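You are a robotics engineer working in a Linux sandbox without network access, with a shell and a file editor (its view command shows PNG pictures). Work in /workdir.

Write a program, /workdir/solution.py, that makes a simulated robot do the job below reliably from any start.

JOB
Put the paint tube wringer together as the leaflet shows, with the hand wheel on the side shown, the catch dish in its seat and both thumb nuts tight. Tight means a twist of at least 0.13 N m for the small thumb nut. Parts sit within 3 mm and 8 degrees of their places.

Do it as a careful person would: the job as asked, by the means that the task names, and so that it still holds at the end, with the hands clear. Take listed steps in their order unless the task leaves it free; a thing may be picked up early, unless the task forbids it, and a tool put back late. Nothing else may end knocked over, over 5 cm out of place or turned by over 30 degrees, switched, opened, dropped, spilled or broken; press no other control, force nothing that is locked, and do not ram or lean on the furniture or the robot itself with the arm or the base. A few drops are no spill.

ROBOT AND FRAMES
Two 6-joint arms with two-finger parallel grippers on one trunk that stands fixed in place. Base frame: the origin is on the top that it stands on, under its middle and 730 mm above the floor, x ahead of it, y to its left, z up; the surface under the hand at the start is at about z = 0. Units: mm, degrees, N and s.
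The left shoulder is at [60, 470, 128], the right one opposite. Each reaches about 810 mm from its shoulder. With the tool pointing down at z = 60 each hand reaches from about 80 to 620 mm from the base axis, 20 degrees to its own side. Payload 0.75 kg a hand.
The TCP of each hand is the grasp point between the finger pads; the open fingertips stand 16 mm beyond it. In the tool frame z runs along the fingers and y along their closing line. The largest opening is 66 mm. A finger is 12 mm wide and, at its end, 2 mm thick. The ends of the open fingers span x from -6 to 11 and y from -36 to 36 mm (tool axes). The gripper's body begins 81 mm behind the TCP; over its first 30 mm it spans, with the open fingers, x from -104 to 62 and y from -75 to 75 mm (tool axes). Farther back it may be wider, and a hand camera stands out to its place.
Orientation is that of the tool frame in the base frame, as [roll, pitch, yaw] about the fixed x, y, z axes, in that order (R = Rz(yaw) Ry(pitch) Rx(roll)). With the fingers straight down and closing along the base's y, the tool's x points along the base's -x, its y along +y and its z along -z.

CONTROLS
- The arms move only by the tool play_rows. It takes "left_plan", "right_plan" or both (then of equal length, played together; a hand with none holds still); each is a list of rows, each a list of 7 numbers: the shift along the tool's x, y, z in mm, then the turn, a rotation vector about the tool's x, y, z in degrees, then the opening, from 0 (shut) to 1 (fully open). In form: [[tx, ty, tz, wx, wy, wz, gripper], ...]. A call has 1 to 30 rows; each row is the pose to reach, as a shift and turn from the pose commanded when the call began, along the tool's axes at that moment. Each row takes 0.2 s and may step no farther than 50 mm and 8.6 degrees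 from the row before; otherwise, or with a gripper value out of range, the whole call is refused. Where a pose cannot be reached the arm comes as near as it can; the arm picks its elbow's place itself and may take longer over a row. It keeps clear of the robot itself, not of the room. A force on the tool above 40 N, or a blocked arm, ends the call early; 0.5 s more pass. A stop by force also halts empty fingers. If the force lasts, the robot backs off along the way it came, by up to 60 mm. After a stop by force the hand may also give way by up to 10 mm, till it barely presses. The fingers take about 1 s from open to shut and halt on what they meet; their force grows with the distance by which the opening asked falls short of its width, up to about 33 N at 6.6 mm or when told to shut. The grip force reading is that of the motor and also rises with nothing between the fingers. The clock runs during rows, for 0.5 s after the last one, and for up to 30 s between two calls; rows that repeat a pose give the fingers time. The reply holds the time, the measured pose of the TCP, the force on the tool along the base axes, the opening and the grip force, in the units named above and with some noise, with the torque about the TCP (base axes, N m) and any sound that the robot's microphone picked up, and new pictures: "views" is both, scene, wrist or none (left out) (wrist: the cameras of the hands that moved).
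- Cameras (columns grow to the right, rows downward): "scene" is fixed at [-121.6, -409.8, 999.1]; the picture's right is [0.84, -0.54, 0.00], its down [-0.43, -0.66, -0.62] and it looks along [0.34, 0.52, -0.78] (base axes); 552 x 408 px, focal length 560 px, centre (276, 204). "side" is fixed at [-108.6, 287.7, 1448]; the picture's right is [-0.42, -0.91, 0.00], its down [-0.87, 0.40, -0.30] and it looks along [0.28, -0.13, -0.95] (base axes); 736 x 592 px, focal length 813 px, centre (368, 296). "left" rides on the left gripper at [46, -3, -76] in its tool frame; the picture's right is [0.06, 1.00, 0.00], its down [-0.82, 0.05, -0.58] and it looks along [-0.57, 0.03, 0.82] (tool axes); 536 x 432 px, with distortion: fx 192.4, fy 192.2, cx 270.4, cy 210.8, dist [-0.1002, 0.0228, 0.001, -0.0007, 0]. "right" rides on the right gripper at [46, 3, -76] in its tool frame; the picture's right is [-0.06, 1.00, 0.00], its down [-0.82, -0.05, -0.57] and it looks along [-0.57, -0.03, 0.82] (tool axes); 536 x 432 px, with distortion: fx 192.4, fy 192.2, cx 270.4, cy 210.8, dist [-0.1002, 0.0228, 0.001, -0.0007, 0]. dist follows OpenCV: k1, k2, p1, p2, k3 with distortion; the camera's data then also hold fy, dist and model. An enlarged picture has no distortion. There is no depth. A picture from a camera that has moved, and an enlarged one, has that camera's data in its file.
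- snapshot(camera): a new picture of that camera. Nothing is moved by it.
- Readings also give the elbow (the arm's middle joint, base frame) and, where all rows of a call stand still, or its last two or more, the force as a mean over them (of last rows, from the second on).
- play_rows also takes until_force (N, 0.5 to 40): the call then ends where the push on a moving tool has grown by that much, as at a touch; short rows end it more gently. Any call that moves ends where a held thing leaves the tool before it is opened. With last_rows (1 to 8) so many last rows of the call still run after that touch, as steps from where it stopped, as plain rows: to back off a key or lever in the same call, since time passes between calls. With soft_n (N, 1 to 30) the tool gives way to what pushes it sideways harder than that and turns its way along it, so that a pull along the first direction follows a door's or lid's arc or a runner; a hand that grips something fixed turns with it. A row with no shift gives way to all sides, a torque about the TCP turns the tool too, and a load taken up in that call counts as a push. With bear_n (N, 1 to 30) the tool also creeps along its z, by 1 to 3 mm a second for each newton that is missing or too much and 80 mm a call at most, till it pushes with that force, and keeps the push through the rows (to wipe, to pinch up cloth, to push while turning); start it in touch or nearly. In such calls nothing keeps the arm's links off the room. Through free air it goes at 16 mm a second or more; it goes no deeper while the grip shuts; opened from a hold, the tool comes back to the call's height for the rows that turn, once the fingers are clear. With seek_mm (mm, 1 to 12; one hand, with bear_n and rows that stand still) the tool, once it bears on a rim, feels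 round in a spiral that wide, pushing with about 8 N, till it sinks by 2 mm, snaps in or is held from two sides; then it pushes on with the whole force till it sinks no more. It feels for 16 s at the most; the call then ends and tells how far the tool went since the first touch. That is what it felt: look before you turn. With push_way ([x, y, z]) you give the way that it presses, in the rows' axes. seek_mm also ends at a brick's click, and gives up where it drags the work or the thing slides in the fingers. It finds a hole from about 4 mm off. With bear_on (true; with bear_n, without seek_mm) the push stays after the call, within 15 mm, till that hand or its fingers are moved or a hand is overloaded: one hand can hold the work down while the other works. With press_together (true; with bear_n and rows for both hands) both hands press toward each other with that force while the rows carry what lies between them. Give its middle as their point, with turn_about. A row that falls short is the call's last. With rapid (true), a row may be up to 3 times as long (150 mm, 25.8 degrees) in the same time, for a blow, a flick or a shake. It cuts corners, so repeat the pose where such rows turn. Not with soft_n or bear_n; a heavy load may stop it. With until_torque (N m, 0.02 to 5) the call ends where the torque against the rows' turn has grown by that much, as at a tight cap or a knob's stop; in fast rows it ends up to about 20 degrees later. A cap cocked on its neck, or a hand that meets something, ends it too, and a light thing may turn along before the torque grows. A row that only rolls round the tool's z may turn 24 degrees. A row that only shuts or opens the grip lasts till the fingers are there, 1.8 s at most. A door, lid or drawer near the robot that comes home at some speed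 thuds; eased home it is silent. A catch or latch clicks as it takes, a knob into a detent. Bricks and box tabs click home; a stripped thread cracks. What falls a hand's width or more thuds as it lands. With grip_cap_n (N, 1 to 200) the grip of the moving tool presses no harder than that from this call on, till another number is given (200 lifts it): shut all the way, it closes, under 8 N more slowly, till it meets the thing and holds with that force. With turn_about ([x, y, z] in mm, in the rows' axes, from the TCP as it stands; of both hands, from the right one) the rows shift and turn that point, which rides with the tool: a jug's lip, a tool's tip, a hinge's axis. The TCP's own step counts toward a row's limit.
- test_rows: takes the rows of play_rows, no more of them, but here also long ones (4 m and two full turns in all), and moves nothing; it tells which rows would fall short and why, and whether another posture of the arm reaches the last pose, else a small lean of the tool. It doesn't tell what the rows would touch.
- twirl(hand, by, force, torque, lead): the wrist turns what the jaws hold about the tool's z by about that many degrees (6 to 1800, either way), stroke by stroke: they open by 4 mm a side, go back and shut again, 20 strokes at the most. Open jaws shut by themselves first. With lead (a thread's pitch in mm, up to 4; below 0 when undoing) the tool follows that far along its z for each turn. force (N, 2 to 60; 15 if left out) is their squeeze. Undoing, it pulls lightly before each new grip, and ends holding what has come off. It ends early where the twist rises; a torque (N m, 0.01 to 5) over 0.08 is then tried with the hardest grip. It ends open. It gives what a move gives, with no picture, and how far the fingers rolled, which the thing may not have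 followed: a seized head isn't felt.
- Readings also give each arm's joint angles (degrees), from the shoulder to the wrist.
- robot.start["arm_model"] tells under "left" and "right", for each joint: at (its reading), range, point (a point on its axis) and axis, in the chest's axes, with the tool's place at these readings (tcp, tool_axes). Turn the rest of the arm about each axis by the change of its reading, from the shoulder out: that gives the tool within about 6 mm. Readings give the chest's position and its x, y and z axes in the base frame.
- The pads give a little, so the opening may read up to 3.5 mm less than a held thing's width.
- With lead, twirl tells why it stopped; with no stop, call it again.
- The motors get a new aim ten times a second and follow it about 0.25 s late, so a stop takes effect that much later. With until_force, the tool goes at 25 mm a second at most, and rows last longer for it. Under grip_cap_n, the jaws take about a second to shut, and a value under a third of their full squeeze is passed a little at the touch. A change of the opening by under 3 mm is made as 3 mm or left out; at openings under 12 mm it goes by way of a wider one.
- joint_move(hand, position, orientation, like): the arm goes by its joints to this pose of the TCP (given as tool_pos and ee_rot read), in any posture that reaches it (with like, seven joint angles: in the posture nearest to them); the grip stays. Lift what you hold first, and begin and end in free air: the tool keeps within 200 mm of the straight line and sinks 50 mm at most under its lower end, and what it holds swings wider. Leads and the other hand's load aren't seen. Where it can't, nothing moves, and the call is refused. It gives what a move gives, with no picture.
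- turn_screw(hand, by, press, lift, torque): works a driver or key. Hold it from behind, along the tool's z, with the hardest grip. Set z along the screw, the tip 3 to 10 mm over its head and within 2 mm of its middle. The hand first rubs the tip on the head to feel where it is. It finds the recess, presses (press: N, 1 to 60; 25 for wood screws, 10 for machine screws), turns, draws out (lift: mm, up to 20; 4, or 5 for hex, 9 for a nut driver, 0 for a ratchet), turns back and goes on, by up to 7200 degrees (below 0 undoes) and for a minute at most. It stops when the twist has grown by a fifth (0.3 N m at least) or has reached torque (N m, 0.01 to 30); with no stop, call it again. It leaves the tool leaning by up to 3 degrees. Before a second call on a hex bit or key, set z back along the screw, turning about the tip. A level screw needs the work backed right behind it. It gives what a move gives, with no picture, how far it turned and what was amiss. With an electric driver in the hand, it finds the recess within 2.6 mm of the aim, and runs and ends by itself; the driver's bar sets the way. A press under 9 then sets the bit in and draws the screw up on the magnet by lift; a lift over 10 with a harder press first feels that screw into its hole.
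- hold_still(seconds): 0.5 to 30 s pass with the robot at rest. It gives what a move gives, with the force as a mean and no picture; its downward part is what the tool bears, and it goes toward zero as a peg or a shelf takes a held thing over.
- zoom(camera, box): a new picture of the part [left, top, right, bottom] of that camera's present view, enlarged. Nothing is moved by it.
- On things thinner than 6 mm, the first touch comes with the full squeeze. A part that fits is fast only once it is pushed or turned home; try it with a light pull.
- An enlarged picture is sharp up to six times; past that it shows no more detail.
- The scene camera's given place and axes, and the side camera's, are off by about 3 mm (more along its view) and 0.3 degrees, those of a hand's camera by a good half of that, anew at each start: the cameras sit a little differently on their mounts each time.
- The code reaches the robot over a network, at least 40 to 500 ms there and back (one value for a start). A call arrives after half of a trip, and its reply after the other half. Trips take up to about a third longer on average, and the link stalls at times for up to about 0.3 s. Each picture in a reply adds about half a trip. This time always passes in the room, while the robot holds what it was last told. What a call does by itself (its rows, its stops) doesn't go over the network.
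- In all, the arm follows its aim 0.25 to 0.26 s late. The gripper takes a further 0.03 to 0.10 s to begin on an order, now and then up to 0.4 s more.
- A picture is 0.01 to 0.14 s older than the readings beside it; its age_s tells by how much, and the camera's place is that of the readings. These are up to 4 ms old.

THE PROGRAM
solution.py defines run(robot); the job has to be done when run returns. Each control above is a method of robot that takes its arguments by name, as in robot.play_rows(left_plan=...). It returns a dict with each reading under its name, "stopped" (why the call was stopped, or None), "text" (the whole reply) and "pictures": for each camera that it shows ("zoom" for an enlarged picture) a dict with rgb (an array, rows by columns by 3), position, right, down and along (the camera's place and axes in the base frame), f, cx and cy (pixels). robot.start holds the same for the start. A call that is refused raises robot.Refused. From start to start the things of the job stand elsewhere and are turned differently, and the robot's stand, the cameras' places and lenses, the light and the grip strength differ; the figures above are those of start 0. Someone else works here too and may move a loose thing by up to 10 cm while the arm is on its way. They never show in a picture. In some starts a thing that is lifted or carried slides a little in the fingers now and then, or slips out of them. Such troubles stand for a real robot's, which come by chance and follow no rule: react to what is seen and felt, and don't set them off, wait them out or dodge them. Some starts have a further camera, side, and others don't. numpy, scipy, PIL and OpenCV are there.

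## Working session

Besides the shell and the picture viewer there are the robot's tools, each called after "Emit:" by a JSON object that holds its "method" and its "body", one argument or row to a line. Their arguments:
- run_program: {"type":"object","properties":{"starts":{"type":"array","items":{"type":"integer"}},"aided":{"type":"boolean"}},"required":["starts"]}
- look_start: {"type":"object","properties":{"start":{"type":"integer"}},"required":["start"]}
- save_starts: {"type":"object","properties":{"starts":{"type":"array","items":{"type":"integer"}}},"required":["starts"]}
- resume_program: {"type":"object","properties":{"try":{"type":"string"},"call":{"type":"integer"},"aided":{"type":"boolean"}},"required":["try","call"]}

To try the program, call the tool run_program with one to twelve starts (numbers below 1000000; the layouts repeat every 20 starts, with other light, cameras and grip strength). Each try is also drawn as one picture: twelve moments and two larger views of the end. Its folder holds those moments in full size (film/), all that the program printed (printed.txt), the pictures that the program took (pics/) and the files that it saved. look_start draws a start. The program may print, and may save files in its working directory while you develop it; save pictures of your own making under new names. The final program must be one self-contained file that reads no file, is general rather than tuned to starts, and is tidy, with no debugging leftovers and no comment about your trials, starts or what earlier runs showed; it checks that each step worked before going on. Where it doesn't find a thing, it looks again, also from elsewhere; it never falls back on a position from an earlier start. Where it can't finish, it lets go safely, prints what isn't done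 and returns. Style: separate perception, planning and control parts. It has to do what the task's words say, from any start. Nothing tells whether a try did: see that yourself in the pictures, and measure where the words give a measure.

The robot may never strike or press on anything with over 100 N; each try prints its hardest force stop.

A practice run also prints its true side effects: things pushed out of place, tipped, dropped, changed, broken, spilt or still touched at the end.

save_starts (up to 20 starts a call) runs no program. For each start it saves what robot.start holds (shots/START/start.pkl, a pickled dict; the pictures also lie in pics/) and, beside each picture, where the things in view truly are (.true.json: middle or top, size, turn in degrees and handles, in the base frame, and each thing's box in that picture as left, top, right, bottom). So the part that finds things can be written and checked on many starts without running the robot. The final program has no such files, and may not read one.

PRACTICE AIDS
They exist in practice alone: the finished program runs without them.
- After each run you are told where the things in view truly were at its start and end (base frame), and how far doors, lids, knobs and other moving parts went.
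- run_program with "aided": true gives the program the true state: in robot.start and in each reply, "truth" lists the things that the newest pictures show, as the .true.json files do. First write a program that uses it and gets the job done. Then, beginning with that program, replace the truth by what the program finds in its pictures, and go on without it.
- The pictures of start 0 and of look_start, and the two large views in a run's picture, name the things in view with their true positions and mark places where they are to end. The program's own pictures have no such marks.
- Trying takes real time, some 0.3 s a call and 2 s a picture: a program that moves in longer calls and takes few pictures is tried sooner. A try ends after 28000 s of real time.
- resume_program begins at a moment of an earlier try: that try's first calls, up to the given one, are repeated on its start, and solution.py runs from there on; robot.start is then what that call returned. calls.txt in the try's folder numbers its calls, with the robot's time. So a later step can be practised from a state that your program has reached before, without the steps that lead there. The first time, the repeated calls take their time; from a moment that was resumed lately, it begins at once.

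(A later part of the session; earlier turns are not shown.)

```bash
cd /workdir && cat src/70_scout.py
```

```text
# ======================================================================================
# The job: looking round
# ======================================================================================

class Scout:
    """Moves the hands through free air and keeps the picture of the world up to date."""

    AREA = np.array([180, 260])          # half the size of what one look from above covers
    LOOK_ALIKES = ((WHEEL_ROLLER, PLAIN_ROLLER), (BLOCK, NUT), (BRIDGE,), (DISH,))
    SIGHTINGS = ((94, 0, 300, 0), (158, -45, 280, 70), (133, 10, 265, -20),      # distance, bearing, height, roll
                 (81, 35, 246, -90), (47, -30, 230, -150), (41, 0, 224, 120))

    def __init__(self, robot):
        self.arms = [Arm(robot, side) for side in ("left", "right")]
        self.cameras = {arm: Camera(robot, arm.side, arm) for arm in self.arms}
        self.fixed_cameras = [Camera(robot, name) for name in ("side", "scene") if name in robot.start["pictures"]]
        self.active = None               # the arm that is out of its parking place
        self.world = None

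    @staticmethod
    def parking(arm, ahead=300, aside=450):
        return pose(turn(Y, 180), (ahead, np.sign(arm.kinematics.shoulder[1]) * aside, 220))

    def park(self):
        if self.active is not None:
            self.travel(self.active, self.parking(self.active))
            self.active = None

    def travel(self, arm, tool, load=None, headroom=30.0):
        if self.active is not arm:
            self.park()
        self.active = arm
        arm.follow(route(arm, tool, self.world.terrain(), load, headroom), 35 if load is None else 22)

    def aim(self, target, eye, roll=None, arms=None):
        """Points a hand's camera at a target; returns that camera."""
        terrain, choices = self.world.terrain(), []
        for arm in arms or self.arms:
            cost, tool = lookout(arm, target, eye, heading(target - arm.kinematics.shoulder) if roll is None else roll, terrain)
            choices.append((cost - 50 * (arm is self.active), arm, tool))
        _, arm, tool = min(choices, key=lambda choice: choice[0])
        if tool is None:
            raise Setback("no hand can look there")
        self.travel(arm, tool, headroom=40)
        return self.cameras[arm]

    def prepare(self):
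        """Finds the frame and measures both arms against it."""
        frame = self._seek_frame(self.fixed_cameras)
        for ahead, aside in ((300, 450), (400, 520), (230, 250), (300, 450)):
            for arm in self.arms:
                arm.swing_to(self.parking(arm, ahead, aside))
            if frame is None:
                frame = self._seek_frame(self.fixed_cameras + (list(self.cameras.values()) if aside < 300 else []))
            if frame is not None and ahead == 300:
                break
        if frame is None:
            raise Setback("the frame is nowhere to be seen")
        self.world = World(frame)
        for arm in self.arms:
            self._measure_fingers(arm)
            self._measure_arm(arm)
        self.world.stand = pose(None, flat(np.mean([arm.calibration.offset for arm in self.arms], axis=0)))

    def _seek_frame(self, cameras):
        for camera in cameras:
            for point in green_places(camera.look(grid([150, 500], [-350, 400], [35]), 0)):
                view = camera.look([point], 110)
                fit = find_frame(view, point)
                if self.world is not None:
                    view.screens += self.world.built(fit.pose)
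                fit = locate(FRAME, fit.pose, view, spread((10, 10, 0.5), (3, 3, 3)), 5, grain_mm=1.5)
                if fit.support > 0.6:
                    return standing(fit.pose, BOARD_TOP)
        return None

    def _measure_fingers(self, arm):
        """Corrects the camera's place on the hand by where it sees the fingertips."""
        outlines = finger_outlines(arm.opening)
        view = self.cameras[arm].look(carry(arm.tool, outlines.samples[:, :3]), 4)
        view.pose, view.screens = arm.calibration.first_mount, []
        fit = locate(outlines, pose(), view, spread(4, 0.001), 6)
        if fit.support > 0.7:
            arm.calibration.first_mount = inverse(fit.pose) @ arm.calibration.first_mount

    def _measure_arm(self, arm):
        frame, calibration = self.world.frame, arm.calibration
        middle = carry(frame, FRAME.middle)
        homeward = unit(flat(arm.kinematics.shoulder - middle))
        for count, (distance, bearing, height, roll) in enumerate(self.SIGHTINGS * 2):
            if count >= len(self.SIGHTINGS) and len(calibration.sightings) >= 5:
                return
            eye = flat(middle) + distance * turn(Z, np.sign(homeward[1]) * bearing) @ homeward + height * Z
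            rough = len(calibration.sightings) < 2
            view = self.aim(middle, eye, roll, [arm]).look(carry(frame, FRAME.hull), 40 if rough else 12)
            fit = locate(FRAME, frame, view, spread(15, 4), 60 if rough else 15, range(-8, 9, 2), grain_mm=1.5)
            if fit.support > 0.62:
                calibration.add(arm.q, view.pose, fit, frame)
        if len(calibration.sightings) < 3:
            raise Setback(f"the {arm.side} hand does not make out the frame")

    def read_leaflet(self):
        """Finds the leaflet; returns whether it shows the hand wheel on the right."""
        guess, votes = self.world.leaflets[0], 0
        side = 1 if guess[1, 3] > 0 else -1
        sheet = carry(guess, [up * SHEET_UP + y * Y for up in (0, 305) for y in (-270, 270)])
        middle = carry(guess, 110 * SHEET_UP)
        hands = (self.aim(middle, middle + (-250, y, 370), 0) for y in (100 * side, -100 * side))
        for camera in itertools.chain(hands, self.fixed_cameras):
            view = camera.look(sheet, 0)
            fit = find_leaflet(view, guess)
            if fit.support > 0.7 and len(self.world.leaflets) > 1:
                self.world.leaflets = [standing(fit.pose, 0)]
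            votes += wheel_side(view, fit.pose)
            if abs(votes) >= 2 and len(self.world.leaflets) == 1:
                break
        if not votes:
            raise Setback("the leaflet cannot be read")
        return votes > 0

    def search(self, wanted=KINDS, near=None, aside=(0, 0, 0)):
        """Looks from above, area after area, till no part of the wanted kinds is missing."""
        areas = [carry(self.world.board, (-20, y, 0)) for y in (220, -220)]
        areas += [np.array([x, y, BOARD_TOP]) for x, y in ((150, 220), (150, -220), (480, 400), (480, -400))]
        if near is not None:
            areas = sorted(areas + [flat(near) + BOARD_TOP * Z], key=lambda middle: length(middle - near))
        for middle in areas:
            if any(part.kind in wanted for part in self.world.missing()):
                self._sweep(middle, middle + 400 * Z + aside)

    def _sweep(self, middle, eye):
        world, camera = self.world, self.aim(middle, eye)
        corners = grid([0, self.AREA[0]], [0, self.AREA[1]], [0])
        screens = world.fixtures() + world.built() + world.loose()
        views = [camera.look(middle + corners - corner, 5, screens) for corner in corners]
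        kinds = [kind for kind in KINDS if any(part.kind is kind for part in world.missing())]
        outlined, tried = [(BOARD, world.board), (FRAME, world.frame)], []
        for kind, point in leads(kinds, views, middle, self.AREA + 20, Terrain(outlined[:1]).under, outlined):
            rivals = next(group for group in self.LOOK_ALIKES if kind in group)
            explained = any(shape.clearance(carry(inverse(where), [point]))[0] < 5 for shape, where in world.loose())
            if explained or any(group is rivals and length(point - other) < 15 for group, other in tried):
                continue
            if len(tried) < 5 and any(part.kind in rivals for part in world.missing()) and not self.inspect(rivals, point):
                tried.append((rivals, point))

    def inspect(self, kinds, point):
        """Looks closely at a point and books the missing part that lies there, if any."""
        radius = max(kind.shape.radius for kind in kinds)
        levels = self.world.terrain().levels(point, radius)
        for aside in ((-50, 0, 0), (30, 100, 0), (0, -100, 0)):
            view = self.aim(point, point + (170 + 2 * radius) * Z + aside).look([point], radius + 15, self.world.bodies())
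            found = [recognise(kinds, view, point, levels, 15)]
            if found[0][1].support < 0.8 - radius / 700:
                found.append(recognise(kinds, view, point, levels, 15, tilted=True))
            kind, fit = max(found, key=lambda result: merit(*result, view))
            if fit.support > 0.64 and merit(kind, fit, view) > 25:
                for part in [part for part in self.world.missing() if part.kind is kind][:1]:
                    part.pose = self.world.grounded(kind, fit.pose)
                    return True
                return False
            if fit.support < 0.52:
                break
        return False

    def sight_loose(self, arm, part):
        """The pose of a loose part as the hand above it sees it."""
        kind, middle = part.kind, part.kind.middle(part.pose)
        view = self.cameras[arm].look(carry(part.pose, kind.shape.hull), 10, self.world.bodies(part))
        fits = [locate(kind.shape, part.pose, view, spread((6, 6, 3), (2, 2, 8)), 10, (-4, -2, 0, 2, 4))]
        if fits[0].support < 0.72:
            fits.append(recognise([kind], view, middle, [middle[2] - kind.height(part.pose[:3, :3])], 25)[1])
        fit = max(fits, key=lambda fit: merit(kind, fit, view))
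        if fit.support < 0.6:
            part.lose()
            raise Setback(f"the {kind.name} is not where it was")
        return fit.pose

    def sight_held(self, arm, kind, hold):
        """The pose of a held part in the tool's frame."""
        view = self.cameras[arm].look(carry(arm.tool @ hold, kind.shape.hull), 6)
        view.pose, view.screens = arm.calibration.mount(), [(finger_screens(arm.opening), pose())]
        near = locate(kind.shape, hold, view, spread((3, 1, 3), (2, 6, 2)), 3, (-5, 0, 5), Y)
        slid = locate(kind.shape, hold, view, spread((8, 1, 8), (4, 25, 4)), 10, range(-28, 29, 4), Y)
        fit = slid if slid.support > near.support + 0.04 else near
        if fit.support < 0.55:
            raise Setback(f"the {kind.name} has shifted in the fingers")
        return fit.pose

    def sight_frame(self, arm, screens=()):
        """The pose of the frame as the hand above it sees it. The world follows if it has moved."""
        world = self.world
        view = self.cameras[arm].look(carry(world.frame, FRAME.hull), 4, screens)
        others = view.screens

        def refined(guess):
            view.screens = others + world.built(guess)
            return locate(FRAME, guess, view, spread(1.5, (0.3, 0.3, 1)), 3)

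        near = refined(world.frame)
        rough = locate(FRAME, world.frame, view, spread((30, 30, 1.5), (0.3, 0.3, 20)), 25, range(-15, 16, 3), grain_mm=1.2)
        moved = refined(rough.pose)
        fit = moved if moved.support > near.support + 0.02 else near
        if fit.support < 0.6 or fit.count < 40 or abs(fit.pose[2, 3] - BOARD_TOP) > 6:
            raise Setback("the frame is not where it was")
        if np.any(np.array(gap(standing(fit.pose, BOARD_TOP), world.frame)) > (2, 1)):
            world.frame = standing(fit.pose, BOARD_TOP)
        return fit.pose

    def sight_built(self, arm, part, place, sigma):
        """The poses of the frame and of a part in it, the latter in the frame's axes."""
        shape = part.kind.shape
        frame = self.sight_frame(arm, [(shape, self.world.frame @ place)])
        view = self.cameras[arm].look(carry(frame @ place, shape.hull), 8, [(FRAME, frame)] + self.world.built(frame, part))
        fit = locate(shape, frame @ place, view, sigma, 5)
        if fit.support < 0.55:
            raise Setback(f"the {part.kind.name} is not in its place")
        return frame, inverse(frame) @ fit.pose

    def check_frame(self):
        """Makes sure where the frame stands."""
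        middle = carry(self.world.frame, FRAME.middle)
        camera = self.aim(middle, middle + (-100, 0, 300))
        try:
            self.sight_frame(camera.arm)
        except Setback:
            frame = self._seek_frame([camera] + self.fixed_cameras)
            if frame is None:
                raise
            self.world.frame = frame
```

```bash
cd /workdir && cat src/80_job.py exp/dbg.py
```

```text
# ======================================================================================
# The job: putting the wringer together
# ======================================================================================

class Job:
    ATTEMPTS = 9
    HOVER = 22.0                 # height over a part's way in from which the hand takes aim
    DITHER = ((0, 0), (0, 0), (0.7, 0.5), (-0.7, -0.5), (0.7, -0.7), (-0.7, 0.7))
    ROLL_END = 166.0             # the strokes on a nut run between minus and plus this roll
    SEATED, TIGHT, FIRM = 0.1, 0.2, 0.28      # twists in N m: the nut bears, is tight with a margin, is left

    def __init__(self, robot):
        self.scout = Scout(robot)
        self.steps = leaflet_steps(True)
        self.load = None         # the part in the hand, with its move
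        self.hold = None         # that part's pose in the tool's frame

    @property
    def world(self):
        return self.scout.world

    def work(self):
        self.scout.prepare()
        self.steps = leaflet_steps(self.scout.read_leaflet())
        self.scout.search()
        for step in self.steps:
            self.carry_out(step)

    def carry_out(self, step):
        for attempt in range(self.ATTEMPTS):
            try:
                if attempt:
                    self.free_hand()
                    self.look_again(attempt)
                if step.part is None:
                    self.fetch(step, attempt)
                if step.kind is NUT:
                    self.tighten(step)
                step.done = True
                return
            except Setback as setback:
                print(f"{step.kind.name}: {setback}")
        raise Setback(f"the {step.kind.name} could not be fitted")

    def look_again(self, attempt):
        """After a setback, checks the frame and, if setbacks go on, all loose parts."""
        self.scout.check_frame()
        if attempt % 3 == 0:
            for part in self.world.parts:
                part.lose()
            self.scout.search()

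    def choose(self, step, attempt):
        """The loose part for a step. Parts that have gone missing are looked for first."""
        aside = turn(Z, 130 * attempt) @ X * (90 if attempt > 1 else 0)
        for part in self.world.missing():
            if part.kind is step.kind or part.last_seen is not None:
                self.scout.search([part.kind], part.last_seen, aside)
        parts = [part for part in self.world.parts if part.kind is step.kind and part.pose is not None]
        if not parts:
            raise Setback("it is nowhere to be seen")
        goal = self.world.frame @ step.place
        return min(parts, key=lambda part: part.pose[1, 3] - 2000 * (gap(part.pose, goal)[0] < 40))

    def fetch(self, step, attempt):
        """Brings a part to its place, by way of stops on the table if need be."""
        part = self.choose(step, attempt)
        for _ in range(5):
            miss = step.kind.miss(part.pose, self.world.frame @ shifted(step.place, step.proud / 2 * Z))
            if miss[0] < 2.5 + step.proud / 2 and miss[1] < 6:
                break
            move = self.take(part, step)
            if move.final:
                self.insert(move, step)
                break
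            self.set_down(move.end)
        else:
            raise Setback("it cannot be turned the right way up")
        part.pose, part.place, step.part = None, shifted(step.place, step.proud * Z), part

    def take(self, part, step):
        kind, world = part.kind, self.world
        for _ in range(3):
            planner = Planner(self.scout.arms, world.terrain(part), kind)
            goal = world.frame @ shifted(step.place, step.proud * Z)
            move = planner.next_move(part.pose, goal, step.entry - step.proud + self.HOVER)
            arm, out = move.arm, way_out(move.tool)
            self.scout.travel(arm, shifted(move.tool, Planner.STANDOFF * out))
            seen, planned = self.scout.sight_loose(arm, part), part.pose
            part.pose = world.grounded(kind, seen)
            if np.all(np.array(kind.miss(part.pose, planned)) < (5, 6)):
                break
        else:
            raise Setback("it does not lie still")
        tool = kind.nearest_twin(seen, move.start) @ move.grasp.tool
        arm.open_to(move.opening)
        arm.glide(shifted(tool, 16 * out))
        arm.settle(shifted(tool, 16 * out), 1.2, 2)
        arm.glide(tool, 5)
        arm.settle(tool, 0.6, 1.5, 6)
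        part.lose()
        if gap(arm.tool, tool)[0] > 3.5:
            raise Setback("the fingers do not get round it")
        arm.shut()
        if not -3.5 < arm.opening - move.grasp.width < 1.5:
            raise Setback("the fingers have missed it")
        self.load, self.hold = (part, move), inverse(move.grasp.tool)
        arm.glide(shifted(tool, 22 * Z), 7)
        self.check_hold()
        return move

    def holds(self):
        return self.load is not None and self.load[1].arm.opening > 4

    def check_hold(self):
        part, move = self.load
        if not self.holds():
            raise Setback("it has slipped out")
        self.hold = self.scout.sight_held(move.arm, part.kind, self.hold)

    def bring_over(self, where, height):
        part, move = self.load
        tool = shifted(where, height * Z) @ inverse(self.hold)
        self.scout.travel(move.arm, tool, carry(self.hold, part.kind.shape.filling), 15)

    def let_go(self, rise):
        part, move = self.load
        arm = move.arm
        arm.glide(arm.tool, free=False)
        part.lose(part.kind.middle(arm.tool @ self.hold))
        self.load = None
        arm.open_to(move.grasp.width + Planner.RELEASE)
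        arm.glide(shifted(arm.tool, rise * way_out(arm.tool)), 7)
        arm.open_to(arm.WIDEST)

    def set_down(self, where):
        part, move = self.load
        self.bring_over(where, 20)
        move.arm.settle(shifted(where, 10 * Z) @ inverse(self.hold), 1.2, 2, 4)
        move.arm.glide(shifted(where, -3 * Z) @ inverse(self.hold), 3, free=False)
        self.let_go(Planner.STANDOFF)
        part.pose = where

    def insert(self, move, step):
        """Lowers the held part into its place, feeling that it goes in and seeing that it stays."""
        arm, part = move.arm, self.load[0]
        place = shifted(inverse(self.world.frame) @ move.end, -step.proud * Z)
        self.bring_over(self.world.frame @ place, step.entry + self.HOVER)
        for dither in self.DITHER:
            self.check_hold()
            frame = self.scout.sight_frame(arm, [(part.kind.shape, arm.tool @ self.hold)])
            place = part.kind.nearest_twin(place, inverse(frame) @ arm.tool @ self.hold)
            tool = frame @ shifted(place, (*dither, 0)) @ inverse(self.hold)
            hover = shifted(tool, (step.entry + self.HOVER) * Z)
            if not arm.reaches(hover, -3.0) or angle_between(tool[:3, 2], (move.end @ move.grasp.tool)[:3, 2]) > 25:
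                raise Setback("it has turned too far in the fingers")
            if gap(arm.tool, hover)[0] < 12 and self.lower(arm, tool, step):
                break
            arm.glide(hover, 5)
        else:
            raise Setback("it does not go in")
        self.let_go(max(Planner.STANDOFF, step.entry + 20))
        where = shifted(place, step.proud * Z)
        mm, degrees = part.kind.miss(self.scout.sight_built(arm, part, where, spread(1.5, 2))[1], where)
        if mm > 3 + step.proud / 5 or degrees > 7 + step.proud:
            raise Setback("it has not stayed in its place")

    @staticmethod
    def lower(arm, tool, step):
        """Goes down to a tool pose in stages; returns False where the part catches on the way."""
        above = shifted(tool, (step.entry + 4) * Z)
        arm.glide(above, 6)
        arm.settle(above, 0.4)
        for height in [*np.arange(step.entry - 7, step.proud + 3, -14), step.proud - 3]:
            arm.glide(shifted(tool, height * Z), 2 if height > step.entry - 12 else 4, free=False)
            if arm.tool[2, 3] - tool[2, 3] > height + 4.8:
                arm.glide(shifted(tool, (height - 5) * Z), 2, free=False)
                if arm.tool[2, 3] - tool[2, 3] > height + 4.8:
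                    return False
        return True

    def tighten(self, step):
        """Runs a nut down its stud stroke by stroke, then twists it tight by the wrist's torque."""
        stud = (self.world.frame @ step.place)[:3, 3]
        arm = min(self.scout.arms, key=lambda arm: length(stud - arm.kinematics.shoulder - arm.calibration.offset))
        self.scout.travel(arm, upright(arm, stud + 50 * Z, -self.ROLL_END + 6), headroom=20)
        arm.open_to(42)
        idle, seated = [], False
        for _ in range(20):
            arm.roll_to(-self.ROLL_END - 4)
            idle.append(arm.roll(4))
            height = self.grip_nut(arm, step, 3.0 if seated else 1.0)
            if seated:
                twists = self.stroke(arm, 4, 56, np.median(idle), self.FIRM)
            else:
                span = 2 * self.ROLL_END - 2
                twists = self.stroke(arm, span if height > 2.8 else 23.5, span, np.median(idle), self.SEATED)
            arm.roll(-1)
            arm.glide(arm.tool, free=False)
            arm.open_to(42)
            if seated and np.mean(sorted(twists)[-2:]) > self.TIGHT:
                break
            seated = max(twists) > self.SEATED
        else:
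            raise Setback("it does not come tight")
        arm.glide(upright(arm, arm.tool[:3, 3] + 30 * Z, arm.posture(arm.tool)[5]), 6)
        arm.open_to(arm.WIDEST)
        if height > 2.8:
            raise Setback("it binds above its seat")

    def grip_nut(self, arm, step, pad_x):
        """Shuts the upright hand on the nut on its stud; returns the nut's height over its seat."""
        try:
            frame, nut = self.scout.sight_built(arm, step.part, step.part.place, spread((0.15, 0.15, 4), 0.5))
        except Setback:
            step.part.lose((self.world.frame @ step.place)[:3, 3])
            step.part.place, step.part = None, None
            raise
        height = float(np.clip(nut[2, 3] - step.place[2, 3], 0, step.entry))
        step.part.place = shifted(step.place, height * Z)
        tip = carry(frame @ step.part.place, 4.5 * Z)
        tool = upright(arm, tip + FINGERTIP * Z, arm.posture(arm.tool)[5]) @ pose(None, -pad_x * X)
        if arm.tool[2, 3] > tool[2, 3] + 8:
            arm.glide(tool, 5)
        arm.settle(tool, 0.6, 1.5)
        arm.shut()
        if abs(arm.opening - 24.8) > 2:
            raise Setback("the fingers have missed it")
        arm.glide(shifted(arm.tool, -1.5 * Z), free=False)
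        return height

    @staticmethod
    def stroke(arm, step, span, idle, enough):
        """Rolls on in steps till the twist is enough or the nut slides; returns the twists felt."""
        width, twists = arm.opening, []
        for _ in range(int(span / step)):
            twists.append(arm.roll(step) - idle)
            if twists[-1] > enough:
                twists.append(arm.roll(0) - idle)
            if np.mean(twists[-2:]) > enough or arm.opening < width - 1.8:
                break
        return twists

    def free_hand(self):
        """Puts back whatever the working hand still holds, opens it and lifts it clear."""
        arm = self.scout.active
        if arm is None:
            return
        if not self.holds():
            if self.load is not None:
                self.load[0].lose(arm.tool[:3, 3])
            self.load = None
            arm.glide(arm.tool, free=False)
            arm.open_to(arm.opening + 10)
        arm.glide(raised(arm, 40), 7)
        if arm.adrift:
            arm.swing_to(arm.tool)
        if self.load is not None:
            self.set_down(self.load[1].start)
        arm.open_to(arm.WIDEST)

    def finish(self):
        """Leaves the hands empty and clear, and tells what is not done."""
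        for _ in range(3):
            try:
                if not all(step.done for step in self.steps):
                    self.free_hand()
                self.scout.park()
                break
            except Setback as setback:
                print(f"Clearing the hands: {setback}")
        left = [step.kind.name for step in self.steps if not step.done]
        print("Not done: " + ", ".join(left) if left else "The wringer is together and both nuts are tight.")


def run(robot):
    job = Job(robot)
    try:
        job.work()
    except Setback as setback:
        print(f"Giving up: {setback}")
    job.finish()


# ---------------------------------------------------------------- dev only
import pickle, time, sys, traceback
np.set_printoptions(precision=2,suppress=True,linewidth=200)
def tw(t): return f"{t[:3].round(1)} {np.degrees(t[3:]).round(1)}"
def show(p): return f"{p[:3,3].round(1)} {Rotation.from_matrix(p[:3,:3]).as_euler('xyz',degrees=True).round(0)}"
class D: rec=[]; log=None; t=0; calls=0; truth=None; n=0; job=None
def log(*a):
    if D.log is None: D.log=open('log.txt','w')
    _print(f"{D.calls:4d} {D.t:5.0f}",*a,file=D.log,flush=True)
_print=print
def print(*a): _print(*a); log('PRINT',*a)
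NAMES={id(k.shape):k.name.split()[-2 if 'roller' in k.name or 'bar' in k.name else -1] for k in KINDS}; NAMES[id(FRAME)]='frame'; NAMES[id(LEAFLET)]='leaflet'; NAMES[id(RESTS)]='rests'; NAMES[id(STAND)]='stand'
class Rec:
    def __init__(s,robot):
        s.r=robot; s.start=dict(robot.start); s.Refused=robot.Refused
        if NOSIDE: s.start['pictures']={k:v for k,v in s.start['pictures'].items() if k!='side'}
    def __getattr__(s,n):
        def f(**k):
            r=getattr(s.r,n)(**k); D.calls+=1; D.t=r.get('time',D.t); D.truth=r.get('truth',D.truth)
            extra=[l for l in r['text'].split('\n') if l and not l.startswith(('left','right','chest','time'))]
            if n not in('zoom','snapshot'):
                if extra: log('  !',n,' | '.join(extra)[:300])
                for h in ('left','right'):
                    if length(r[h+'_force'])>28: log('  ! force',h,r[h+'_force'])
            return r
        return f
_look=Camera.look
def look(self,*a,**k):
    v=_look(self,*a,**k); D.n+=1; v.n=D.n; v.tag=sys._getframe(1).f_code.co_name
    v.rec=dict(n=D.n,call=D.calls,tag=v.tag,f=v.f,centre=v.centre,pose=v.pose,tool=self.arm and self.arm.tool,opening=self.arm and self.arm.opening,fits=[],screens=[(NAMES.get(id(s)),w) for s,w in v.screens]); D.rec.append(v.rec)
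    return v
Camera.look=look
def note(view,shape,guess,f):
    if hasattr(view,'rec'):
        view.rec['pose']=view.pose; view.rec['screens']=[(NAMES.get(id(s)),w) for s,w in view.screens]
        view.rec['fits'].append((NAMES.get(id(shape)),guess,f.pose,f.support))
_locate=locate
def locate(shape,guess,view,*a,**k):
    f=_locate(shape,guess,view,*a,**k); note(view,shape,guess,f)
    log('     .',getattr(view,'n',''),getattr(view,'tag',''),NAMES.get(id(shape)),tw(twist_between(guess,f.pose)),f"{f.support:.2f} n{f.count}")
    return f
_recognise=recognise
def recognise(kinds,view,point,levels,*a,**k):
    t=time.time(); kind,f=_recognise(kinds,view,point,levels,*a,**k); note(view,kind.shape,pose(None,point),f)
    log('   rec',view.n,kind.name,k,point.round(),np.round(levels),'->',show(pose(f.pose[:3,:3],kind.middle(f.pose))),f"{f.support:.2f} m{merit(kind,f,view):.0f} {time.time()-t:.1f}s")
    return kind,f
_leads=leads
def leads(kinds,views,middle,*a):
    t=time.time(); r=_leads(kinds,views,middle,*a); log('  leads',views[0].n,middle.round(),len(r),[(NAMES[id(k.shape)],int(p[0]),int(p[1])) for k,p in r[:9]],f"{time.time()-t:.1f}s"); return r
def wrap_(cls,name,fmt,static=False):
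    old=getattr(cls,name)
    def new(*a,**k):
        t=time.time(); t0=D.t; r=old(*a,**k); log(fmt(r,*a,**k),f"({D.t-t0:.0f}s/{time.time()-t:.1f})"); return r
    setattr(cls,name,staticmethod(new) if static else new)
def tr(word): return [(t['centre'],t['yaw']) for t in D.truth or [] if word in t['name'] and t['centre'][2]>50]
wrap_(Planner,'next_move',lambda m,s,*a:f"== {s.kind.name} {m.arm.side} final={m.final} cost {m.cost:.0f} open {m.opening:.0f} {show(m.tool)} -> {show(m.end@m.grasp.tool)}")
wrap_(Arm,'settle',lambda r,s,tool,*a:f"    settle {tw(twist_between(tool,s.tool))} elbow {np.degrees(s.q[2]):.0f}")
wrap_(Arm,'shut',lambda r,s:f"    shut {s.opening}")
_glide=Arm.glide
def glide(s,tool,pace=10.0,free=True):
    _glide(s,tool,pace,free)
    if not free and pace<10: log(f"    push {tw(twist_between(tool,s.tool))}")
Arm.glide=glide
wrap_(Job,'lower',lambda r,arm,tool,step:f"   lower {r} {tw(twist_between(tool,arm.tool))}",True)
wrap_(Job,'stroke',lambda r,arm,step,span,idle,e:f"   stroke {step} idle {idle:.2f} {np.array(r)} open {arm.opening} {tr('nut')} {tr('frame')}",True)
wrap_(Job,'grip_nut',lambda r,s,arm,*a:f"   nut height {r:.1f} {arm.side}")
wrap_(Job,'carry_out',lambda r,s,step:f"DONE {step.kind.name} frame {show(s.world.frame)}")
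wrap_(Scout,'_measure_arm',lambda r,s,arm:f"CAL {arm.side} {len(arm.calibration.sightings)} {(arm.calibration.errors/Calibration.DOUBT).round(1)} frame {show(s.world.frame)}")
wrap_(Scout,'read_leaflet',lambda r,s:f"LEAFLET {r} {[show(l) for l in s.world.leaflets]}")
wrap_(Scout,'search',lambda r,s,*a:f"SEARCH missing {[p.kind.name for p in s.world.missing()]}")
_run=run
def run(robot):
    global NOSIDE
    NOSIDE=int(abs(robot.start['left_force'][0])*10)%2==0; log('noside',NOSIDE); t=time.time()
    try: _run(Rec(robot))
    except BaseException: log(traceback.format_exc()); raise
    finally: pickle.dump(D.rec,open('rec.pkl','wb')); log('real',round(time.time()-t))
```

```bash
cd /workdir; grep -v '     \. ' runs/019_start41/log.txt | cut -c1-220
```

```text
   0     0 noside False
  18    36 CAL left 6 [ 0.2 -0.  -0.1 -1.1 -0.7 -0.2  0.1 -0.1  0.  -0.  -0.6  0.3  0.  -0.   0.1 -0.   0.  -0.3 -0.  -0.7  0.6 -0. ] frame [359.2 -45.8  12. ] [ 0.  0. -0.] (32s/16.6)
  34    79 CAL right 6 [-0.4  0.  -0.   0.6 -1.  -1.4 -0.   0.1 -0.3 -0.2 -1.3 -0.1 -0.2 -0.   0.1 -0.  -0.3  0.5 -0.  -0.1  0.2 -0.1] frame [359.2 -45.8  12. ] [ 0.  0. -0.] (42s/23.2)
  36    85 LEAFLET True ['[499.3 -20.3   0. ] [ 0.  0. -1.]'] (6s/3.5)
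  42    93   leads 18 [340. 174.  12.] 17 [('wheel', 203, 136), ('block', 285, 261), ('plain', 205, 129), ('plain', 388, 158), ('block', 458, 174), ('bridge', 192, 143), ('nut', 385, 172), ('block', 526, 185), ('block', 
  44   108    rec 22 hand wheel roller {} [203. 137.  19.] [ 0. 12.] -> [205.2 137.5  24.8] [  -4.   -2. -179.] 0.89 m304 1.8s
  46   112    rec 23 bearing block {} [286. 261.  24.] [12.] -> [286.3 260.6  23.1] [ -0.   0. 150.] 0.93 m75 0.8s
  48   115    rec 24 plain roller {} [388. 159.  25.] [12.] -> [385.1 159.3  30.3] [ 0. -4.  0.] 0.88 m95 0.5s
  50   118    rec 25 bearing block {} [458. 174.  19.] [12.] -> [455.5 175.5  22.2] [-3.  0. 30.] 0.87 m62 0.8s
  52   123    rec 26 bridge bar {} [192. 143.  13.] [ 0. 12. 30.] -> [179.1 148.1  36.2] [-6. -2. -0.] 0.19 m-140 0.4s
  52   123    rec 26 bridge bar {'tilted': True} [192. 143.  13.] [ 0. 12. 30.] -> [179.1 139.4  52.7] [-11.  27. 177.] 0.37 m-63 2.7s
  54   130    rec 27 thumb nut {} [527. 185.  11.] [ 0. 25. 32. 41.] -> [517.  186.5  52.9] [-179.  -85.   80.] 0.57 m11 3.9s
  54   130    rec 27 bearing block {'tilted': True} [527. 185.  11.] [ 0. 25. 32. 41.] -> [528.7 178.3  14. ] [ 118.   -4. -100.] 0.88 m15 21.0s
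  56   153    rec 28 bearing block {} [527. 185.  11.] [ 0. 25. 32. 41.] -> [523.4 169.5   9.6] [ 0.  0. 88.] 0.83 m10 2.8s
  58   160    rec 29 bearing block {} [527. 185.  11.] [ 0. 25. 32. 41.] -> [530.5 172.3   9.7] [ 0.  0. 99.] 0.00 m-0 3.1s
  58   160    rec 29 thumb nut {'tilted': True} [527. 185.  11.] [ 0. 25. 32. 41.] -> [492.7 162.8  51.6] [-172.  -70.  170.] 0.57 m9 18.1s
  60   182    rec 30 bearing block {} [390. 187.  15.] [12. 35.] -> [377.1 186.5  46.1] [95. -3. 90.] 0.57 m13 1.5s
  60   182    rec 30 thumb nut {'tilted': True} [390. 187.  15.] [12. 35.] -> [388.5 184.9  26.8] [ 60. -59. 116.] 0.89 m13 9.1s
  62   196    rec 31 bearing block {} [390. 187.  15.] [12. 35.] -> [390.3 185.6  20.6] [157. -84.  23.] 0.79 m41 1.6s
  64   201    rec 32 thumb nut {} [297. 280.  18.] [12. 19.] -> [295.7 276.7  24.3] [-179.  -86. -121.] 0.50 m-0 1.9s
  64   201    rec 32 bearing block {'tilted': True} [297. 280.  18.] [12. 19.] -> [286.3 261.6  24.4] [ -4.  -2. 151.] 0.81 m59 10.1s
  66   216    rec 33 bearing block {} [390. 144.  12.] [12. 34.] -> [386.7 160.4  24.1] [ 2.  1. 90.] 0.69 m15 1.6s
  66   216    rec 33 thumb nut {'tilted': True} [390. 144.  12.] [12. 34.] -> [377.9 136.5  56.1] [ -4. -66. 179.] 0.57 m11 9.3s
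  68   230    rec 34 bearing block {} [390. 144.  12.] [12. 34.] -> [390.1 155.4  21.1] [179. -84.   1.] 0.79 m41 1.6s
  74   238   leads 35 [ 339. -266.   12.] 12 [('bridge', 383, -241), ('dish', 229, -336), ('nut', 234, -408), ('bridge', 456, -107), ('nut', 262, -209), ('bridge', 467, -67), ('nut', 371, -289), ('nut', 366, -197), ('dis
  76   244    rec 39 bridge bar {} [ 383. -241.   24.] [12. 22.] -> [ 383.  -241.3   24.4] [ 0. -4. -0.] 0.87 m183 0.4s
  78   247    rec 40 catch dish {} [ 229. -337.   22.] [12.] -> [ 227.3 -336.1   22.2] [ 0. -1. -3.] 0.78 m79 0.1s
  80   250    rec 41 thumb nut {} [ 235. -408.   17.] [12.] -> [ 234.2 -407.5   18.5] [ 0. -1.  5.] 0.70 m25 0.8s
  80   250    rec 41 thumb nut {'tilted': True} [ 235. -408.   17.] [12.] -> [ 234.9 -407.5   18.9] [ 2. -8. -4.] 0.74 m29 5.1s
  82   259    rec 42 thumb nut {} [ 263. -210.   18.] [12.] -> [ 262.5 -208.9   19.2] [ 1. -1. -0.] 0.75 m35 1.0s
  82   259    rec 42 thumb nut {'tilted': True} [ 263. -210.   18.] [12.] -> [ 264.2 -208.6   18.8] [  -1.   15. -171.] 0.75 m31 5.3s
  82   259 SEARCH missing [] (174s/211.6)
  82   259 == hand wheel roller left final=True cost 23 open 36 [205.3 127.3  33. ] [-180.  -11.   91.] -> [357.7 -45.1  44.5] [-170.   -7.  -91.] (0s/0.4)
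  87   277     settle [-0.2  0.9 -0.8] [ 0.3  0.1 -0. ] elbow 90 (0s/0.0)
  90   281     settle [-0.5  0.2 -0.2] [ 0.2  0.2 -0.1] elbow 91 (2s/0.9)
  91   283     shut 18.9 (1s/0.8)
 108   309     settle [ 0.8 -1.1  1.3] [-0.3 -0.2  0. ] elbow 30 (13s/9.0)
 109   312     push [-0.2  0.6  1.9] [ 0.1  0.  -0. ]
 110   314     push [-0.3  1.4 -1.3] [ 0.2  0.  -0.1]
 111   316     push [-0.5  1.3 -1. ] [ 0.6  0.2 -0.1]
 112   318     push [-0.1  0.6  2.6] [-0.1  0.  -0.1]
 112   318    lower True [-0.1  0.6 -0.4] [-0.1  0.  -0.1] (25s/18.4)
 118   325 DONE hand wheel roller frame [359.2 -45.8  12. ] [ 0.  0. -0.] (66s/44.4)
 118   325 == plain roller left final=True cost 22 open 36 [385.1 158.1  41.5] [-180.    7.   90.] -> [355.4 -46.8  66.8] [160.   7.  87.] (0s/0.6)
 124   338     settle [-0.2  0.7 -0. ] [-0.  -0.  -0.2] elbow 82 (1s/0.6)
 125   341     settle [-0.3  0.1  0.3] [ 0.  -0.1  0.1] elbow 83 (0s/0.0)
 126   342     shut 18.7 (1s/0.9)
 142   366     settle [ 0.   0.9 -0. ] [ 0.3 -0.  -0.1] elbow 41 (13s/9.7)
 143   368     push [ 0.1 -0.1 -1.8] [-0.2 -0.2 -0. ]
 144   370     push [-0.5 -0.3 -1.8] [ 0.2  0.1 -0.3]
 145   371     push [ 0.4 -1.   2.4] [-0.  -0.1  0.1]
 145   371    lower True [ 0.4 -1.  -0.6] [-0.  -0.1  0.1] (22s/17.2)
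 151   378 DONE plain roller frame [359.2 -45.8  12. ] [ 0.  0. -0.] (53s/37.8)
 151   378 == bearing block left final=False cost 86 open 37 [450.4 173.5  37.3] [177. -15.  31.] -> [115.4  -0.   25. ] [180. -15. 180.] (0s/0.6)
 155   387     settle [-0.1  0.8  0.6] [0.1 0.  0.3] elbow 72 (0s/0.0)
 158   391     settle [0.3 0.2 0.1] [ 0.2  0.2 -0. ] elbow 73 (2s/1.0)
 159   392     shut 20.2 (1s/0.9)
 163   403     settle [ 0.5 -0.9  0.8] [-0.2 -0.1 -0.1] elbow 70 (1s/1.4)
 164   405     push [ 0.3 -0.8  3.5] [-0.2 -0.  -0.1]
 168   411 == bearing block right final=True cost 17 open 37 [115.4  -0.   25. ] [180. -15. 180.] -> [364.5 -90.8  85.2] [180. -15. 180.] (0s/0.1)
 174   425     settle [-0.6  1.   0.6] [ 0.2  0.  -0. ] elbow 70 (1s/0.7)
 178   431     settle [-0.2 -0.2 -1. ] [-0.4  0.   0.2] elbow 71 (3s/1.4)
 179   432     shut 20.2 (1s/0.9)
 189   448     settle [ 0.1 -0.2 -0.6] [ 0.1 -0.1 -0. ] elbow 47 (5s/4.0)
 190   450     push [-0.1 -0.2 -0.9] [ 0.1 -0.1 -0. ]
 191   452     push [0.5 0.6 1.6] [ 0.2 -0.3  0. ]
 191   452    lower True [ 0.5  0.6 -1.4] [ 0.2 -0.3  0. ] (12s/9.7)
 197   458 DONE bearing block frame [359.2 -45.8  12. ] [ 0.  0. -0.] (80s/56.5)
 197   458 == bearing block left final=True cost 14 open 37 [289.7 258.6  37.6] [180.  -7. 151.] -> [355.4  -0.8  85.8] [180.  -7.  -0.] (0s/0.1)
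 204   472     settle [-0.7  0.2 -0.8] [-0.  0. -0.] elbow 106 (3s/1.4)
 205   475     settle [-0.3  0.2  0.2] [-0.1  0.  -0.1] elbow 107 (0s/0.0)
 206   476     shut 20.2 (1s/1.4)
 217   495     settle [-0.4  0.3  0.6] [ 0.1 -0.  -0.1] elbow 34 (6s/4.5)
 218   497     push [-0.  -0.3 -0.6] [-0.3 -0.1 -0.1]
 219   499     push [ 0.2 -0.9  1.9] [-0.1 -0.  -0.2]
 219   499    lower True [ 0.2 -0.9 -1.1] [-0.1 -0.  -0.2] (14s/10.2)
 225   505 DONE bearing block frame [359.2 -45.8  12. ] [ 0.  0. -0.] (47s/33.9)
 225   505 == bridge bar right final=True cost 4 open 64 [ 382.3 -238.8   34.3] [-176.    0.  -90.] -> [359.2 -43.3  94. ] [-180.    0.  -90.] (0s/0.1)
 231   521     settle [ 0.2 -0.3 -0. ] [-0.2  0.3 -0. ] elbow 91 (0s/0.0)
 236   528     settle [-0.2 -0.5 -0.3] [-0.1  0.   0. ] elbow 93 (5s/2.7)
 237   530     shut 47.3 (1s/1.2)
 251   548     settle [ 0.  -0.6  0.2] [-0.2  0.2 -0.1] elbow 45 (8s/6.0)
 252   550     push [-0.1 -0.6 -1. ] [-0.4  0.3 -0.2]
 253   552     push [ 0.4 -0.2  3.3] [ 0.   0.  -0.1]
 253   552    lower True [ 0.4 -0.2  0.3] [ 0.   0.  -0.1] (16s/12.2)
 259   558 DONE bridge bar frame [359.2 -45.8  12. ] [ 0.  0. -0.] (53s/36.9)
 259   558 == thumb nut right final=True cost 3 open 42 [ 233.6 -407.5   31.8] [-177.    8. -154.] -> [343.4 -90.3 114.5] [-180.    0. -130.] (0s/0.3)
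 264   568     settle [-0.9 -0.7 -0.2] [-0.2  0.4 -0.3] elbow 138 (1s/0.6)
 268   574     settle [0.5 0.2 0.5] [ 0.3 -0.4 -0.2] elbow 140 (3s/1.4)
 269   575     shut 24.6 (1s/1.4)
 283   596     settle [ 0.4  0.3 -0.7] [ 0.2 -0.1 -0. ] elbow 67 (10s/8.0)
 284   599     push [-0.8 -0.6  0.5] [ 0.1  0.2 -0. ]
 284   599    lower True [-0.8 -0.6  5. ] [ 0.1  0.2 -0. ] (15s/13.2)
 299   620     settle [ 0.1 -0.1 -0.2] [ 0.3 -0.3  0.1] elbow 64 (2s/1.2)
 300   622     shut 24.6 (1s/1.5)
 301   622    nut height 6.1 right (8s/6.9)
 302   626    stroke 330.0 idle 0.10 [0.] open 24.6 [([344.0, -91.0, 100.0], -116.0)] [([334.0, -46.0, 56.0], -91.0)] (4s/6.0)
 312   638     settle [-0.1 -0.2 -0.3] [-0.1  0.1  0. ] elbow 64 (4s/2.0)
 313   639     shut 24.6 (1s/1.6)
 314   640    nut height 4.4 right (6s/6.2)
 315   643    stroke 330.0 idle 0.09 [0.06] open 24.4 [([344.0, -91.0, 99.0], -86.0)] [([334.0, -46.0, 56.0], -91.0)] (4s/6.3)
 323   652     settle [ 0.1  0.1 -0.4] [ 0.2 -0.1 -0. ] elbow 64 (2s/0.5)
 324   654     shut 24.6 (1s/1.4)
 325   654    nut height 3.5 right (4s/4.6)
 326   658    stroke 330.0 idle 0.10 [-0.02] open 24.4 [([344.0, -91.0, 98.0], -59.0)] [([334.0, -46.0, 56.0], -91.0)] (4s/5.7)
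 338   672     settle [ 0.2  0.4 -0.1] [-0.1  0.1  0. ] elbow 64 (6s/3.2)
 339   673     shut 24.4 (1s/1.8)
 340   674    nut height 2.3 right (8s/8.4)
 354   687    stroke 23.5 idle 0.10 [ 0.02 -0.    0.02  0.02  0.03  0.03  0.01  0.01  0.01  0.05  0.01  0.02  0.02  0.01] open 24.2 [([344.0, -91.0, 97.0], -29.0)] [([334.0, -46.0, 56.0], -91.0)] (13s/25.4)
 366   700     settle [-0.1 -0.1  0.3] [-0. -0. -0.] elbow 64 (6s/2.9)
 367   702     shut 24.4 (1s/1.8)
 368   703    nut height 1.7 right (8s/7.5)
 382   716    stroke 23.5 idle 0.10 [ 0.02 -0.04  0.02  0.08  0.01  0.03 -0.01 -0.01 -0.01 -0.    0.01  0.   -0.01  0.03] open 24.2 [([343.0, -91.0, 96.0], 0.0)] [([334.0, -46.0, 56.0], -91.0)] (14s/28.4)
 393   729     settle [0.1 0.6 0.3] [0.1 0.1 0. ] elbow 64 (6s/2.3)
 394   730     shut 24.2 (1s/1.6)
 395   731    nut height 1.2 right (8s/6.9)
 409   745    stroke 23.5 idle 0.10 [ 0.01  0.   -0.02  0.01  0.08  0.03  0.03  0.02  0.   -0.02  0.02  0.03 -0.   -0.01] open 24.2 [([343.0, -91.0, 95.0], 31.0)] [([334.0, -46.0, 56.0], -91.0)] (14s/23.6)
 419   756     settle [-0.1 -0.4  0.1] [ 0.1 -0.2  0.1] elbow 65 (4s/1.6)
 420   757     shut 24.4 (1s/1.9)
 421   758    nut height 0.3 right (6s/6.6)
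 430   766    stroke 23.5 idle 0.11 [ 0.05  0.01 -0.    0.01  0.04  0.01 -0.02  0.25  0.15] open 24.2 [([343.0, -91.0, 95.0], -158.0)] [([334.0, -46.0, 56.0], -91.0)] (9s/15.9)
 442   779     settle [0.4 0.5 0.7] [ 0.1 -0.2  0. ] elbow 65 (6s/3.0)
 443   780     shut 24.4 (1s/1.9)
 444   781    nut height 0.0 right (8s/8.0)
 461   797    stroke 4 idle 0.10 [0.1  0.26 0.27 0.34 0.19 0.23 0.21 0.24 0.12 0.11 0.08 0.27 0.33 0.18 0.33 0.21 0.23] open 24.9 [([343.0, -91.0, 95.0], -167.0)] [([334.0, -46.0, 56.0], -91.0)] (16s/28.7)
 466   804 DONE thumb nut frame [359.2 -45.8  12. ] [ 0.  0. -0.] (246s/286.4)
 466   804 == thumb nut right final=True cost 17 open 42 [ 265.  -207.5   30.7] [ 180.  -14. -150.] -> [372.3  -1.3 114. ] [180. -15.  10.] (0s/0.3)
 470   814     settle [-0.7  0.2 -0.8] [-0.1  0.  -0.1] elbow 100 (0s/0.0)
 471   817     settle [-0.2  0.5  1.1] [ 0.  -0.1 -0.1] elbow 101 (0s/0.0)
 472   818     shut 24.6 (1s/1.4)
 485   837     settle [ 0.5 -0.2  0.1] [-0.1 -0.2  0. ] elbow 34 (7s/7.1)
 486   840     push [ 0.1 -0.3  1.5] [ 0.3 -0.1  0.1]
 486   840    lower True [ 0.1 -0.3  6. ] [ 0.3 -0.1  0.1] (13s/12.6)
 507   874     settle [-0.5 -0.6  0.8] [-0.2  0.2  0. ] elbow 19 (8s/4.6)
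 508   875     shut 24.9 (1s/1.7)
 509   876    nut height 4.7 left (14s/10.9)
 510   880    stroke 330.0 idle 0.09 [0.05] open 24.9 [([376.0, 0.0, 100.0], 171.0), ([344.0, -90.0, 95.0], -166.0)] [([334.0, -45.0, 56.0], -90.0)] (4s/6.3)
 524   897     settle [ 0.5  0.  -1.1] [-0.  -0.1  0.2] elbow 20 (10s/5.9)
 525   898     shut 24.9 (2s/1.6)
 526   899    nut height 4.6 left (12s/10.4)
 527   903    stroke 330.0 idle 0.11 [0.01] open 24.9 [([374.0, 3.0, 99.0], -158.0), ([344.0, -88.0, 95.0], -164.0)] [([333.0, -43.0, 56.0], -89.0)] (4s/6.3)
 535   912     settle [ 0.1  0.  -0.6] [0.2 0.1 0.1] elbow 19 (2s/0.8)
 536   914     shut 24.9 (1s/1.5)
 537   914    nut height 4.7 left (4s/5.3)
 538   918    stroke 330.0 idle 0.09 [0.03] open 24.9 [([372.0, 5.0, 98.0], -126.0), ([345.0, -86.0, 95.0], -163.0)] [([332.0, -42.0, 56.0], -87.0)] (4s/6.2)
 546   927     settle [-0.1 -0.2 -0.9] [ 0.2 -0.  -0. ] elbow 22 (2s/0.6)
 547   929     shut 24.9 (1s/1.6)
 548   929    nut height 3.7 left (4s/5.2)
 549   933    stroke 330.0 idle 0.11 [0.05] open 24.9 [([369.0, 8.0, 98.0], -95.0), ([345.0, -84.0, 95.0], -161.0)] [([331.0, -40.0, 56.0], -85.0)] (4s/6.4)
 561   948     settle [ 0.1 -0.8 -1.1] [-0.   0.1 -0.2] elbow 25 (7s/3.5)
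 562   949     shut 24.6 (1s/1.5)
 563   950    nut height 2.8 left (10s/7.5)
 577   963    stroke 23.5 idle 0.10 [0.03 0.02 0.03 0.01 0.02 0.06 0.06 0.02 0.02 0.02 0.01 0.02 0.05 0.05] open 24.6 [([368.0, 9.0, 96.0], -61.0), ([345.0, -83.0, 95.0], -160.0)] [([331.0, -39.0, 56.0], -85.0)] (14s/24.
 585   972     settle [0.1 0.1 0.1] [ 0.5  0.2 -0. ] elbow 26 (1s/0.5)
 586   973     shut 24.4 (1s/1.4)
 587   974    nut height 1.7 left (3s/4.4)
 601   987    stroke 23.5 idle 0.11 [ 0.04  0.02  0.01  0.01  0.03  0.07  0.02  0.01  0.   -0.02  0.02  0.02  0.01  0.03] open 24.2 [([368.0, 10.0, 96.0], -24.0), ([345.0, -83.0, 95.0], -160.0)] [([330.0, -39.0, 56.0], -
 613  1001     settle [ 0.1 -0.   0.2] [-0.1 -0.   0. ] elbow 28 (7s/2.9)
 614  1003     shut 24.2 (1s/1.7)
 615  1004    nut height 0.8 left (9s/7.4)
 626  1014    stroke 23.5 idle 0.10 [0.04 0.01 0.06 0.04 0.05 0.01 0.05 0.05 0.06 0.33 0.19] open 24.2 [([367.0, 11.0, 95.0], 104.0), ([345.0, -82.0, 95.0], -159.0)] [([330.0, -38.0, 56.0], -83.0)] (11s/20.8)
 636  1026     settle [ 0.2 -0.   0.2] [-0.  0.  0.] elbow 31 (5s/2.2)
 637  1027     shut 24.6 (1s/1.6)
 638  1028    nut height 0.1 left (7s/6.6)
 649  1038    stroke 4 idle 0.10 [0.3  0.21 0.21 0.15 0.12 0.07 0.23 0.32 0.2  0.37 0.21] open 24.4 [([367.0, 11.0, 95.0], 100.0), ([345.0, -82.0, 95.0], -159.0)] [([330.0, -38.0, 56.0], -83.0)] (11s/18.4)
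 654  1045 DONE thumb nut frame [356.2 -37.7  12. ] [0. 0. 5.] (241s/264.7)
 654  1045 == catch dish right final=True cost 8 open 64 [ 227.9 -335.5   36. ] [-180.    8. -143.] -> [300.3 -42.9  43.2] [-180.    8. -175.] (0s/0.4)
 659  1057     settle [-0.2 -0.1  0.9] [ 0.2 -0.3 -0.1] elbow 135 (0s/0.0)
 662  1061     settle [ 0.3 -0.   0.5] [-0.1 -0.1  0.1] elbow 136 (2s/1.0)
 663  1062     shut 46.2 (1s/1.3)
 679  1084     settle [-1.2 -0.2 -0.3] [ 0.   0.3 -0.1] elbow 70 (11s/10.8)
 680  1086     push [0.4 0.5 3.1] [ 0.4 -0.3  0.1]
 680  1086    lower True [0.4 0.5 0.1] [ 0.4 -0.3  0.1] (16s/15.8)
 686  1092 DONE catch dish frame [354.7 -35.6  12. ] [0. 0. 6.] (47s/41.1)
 687  1097 PRINT The wringer is together and both nuts are tight.
 687  1097 real 1063
```

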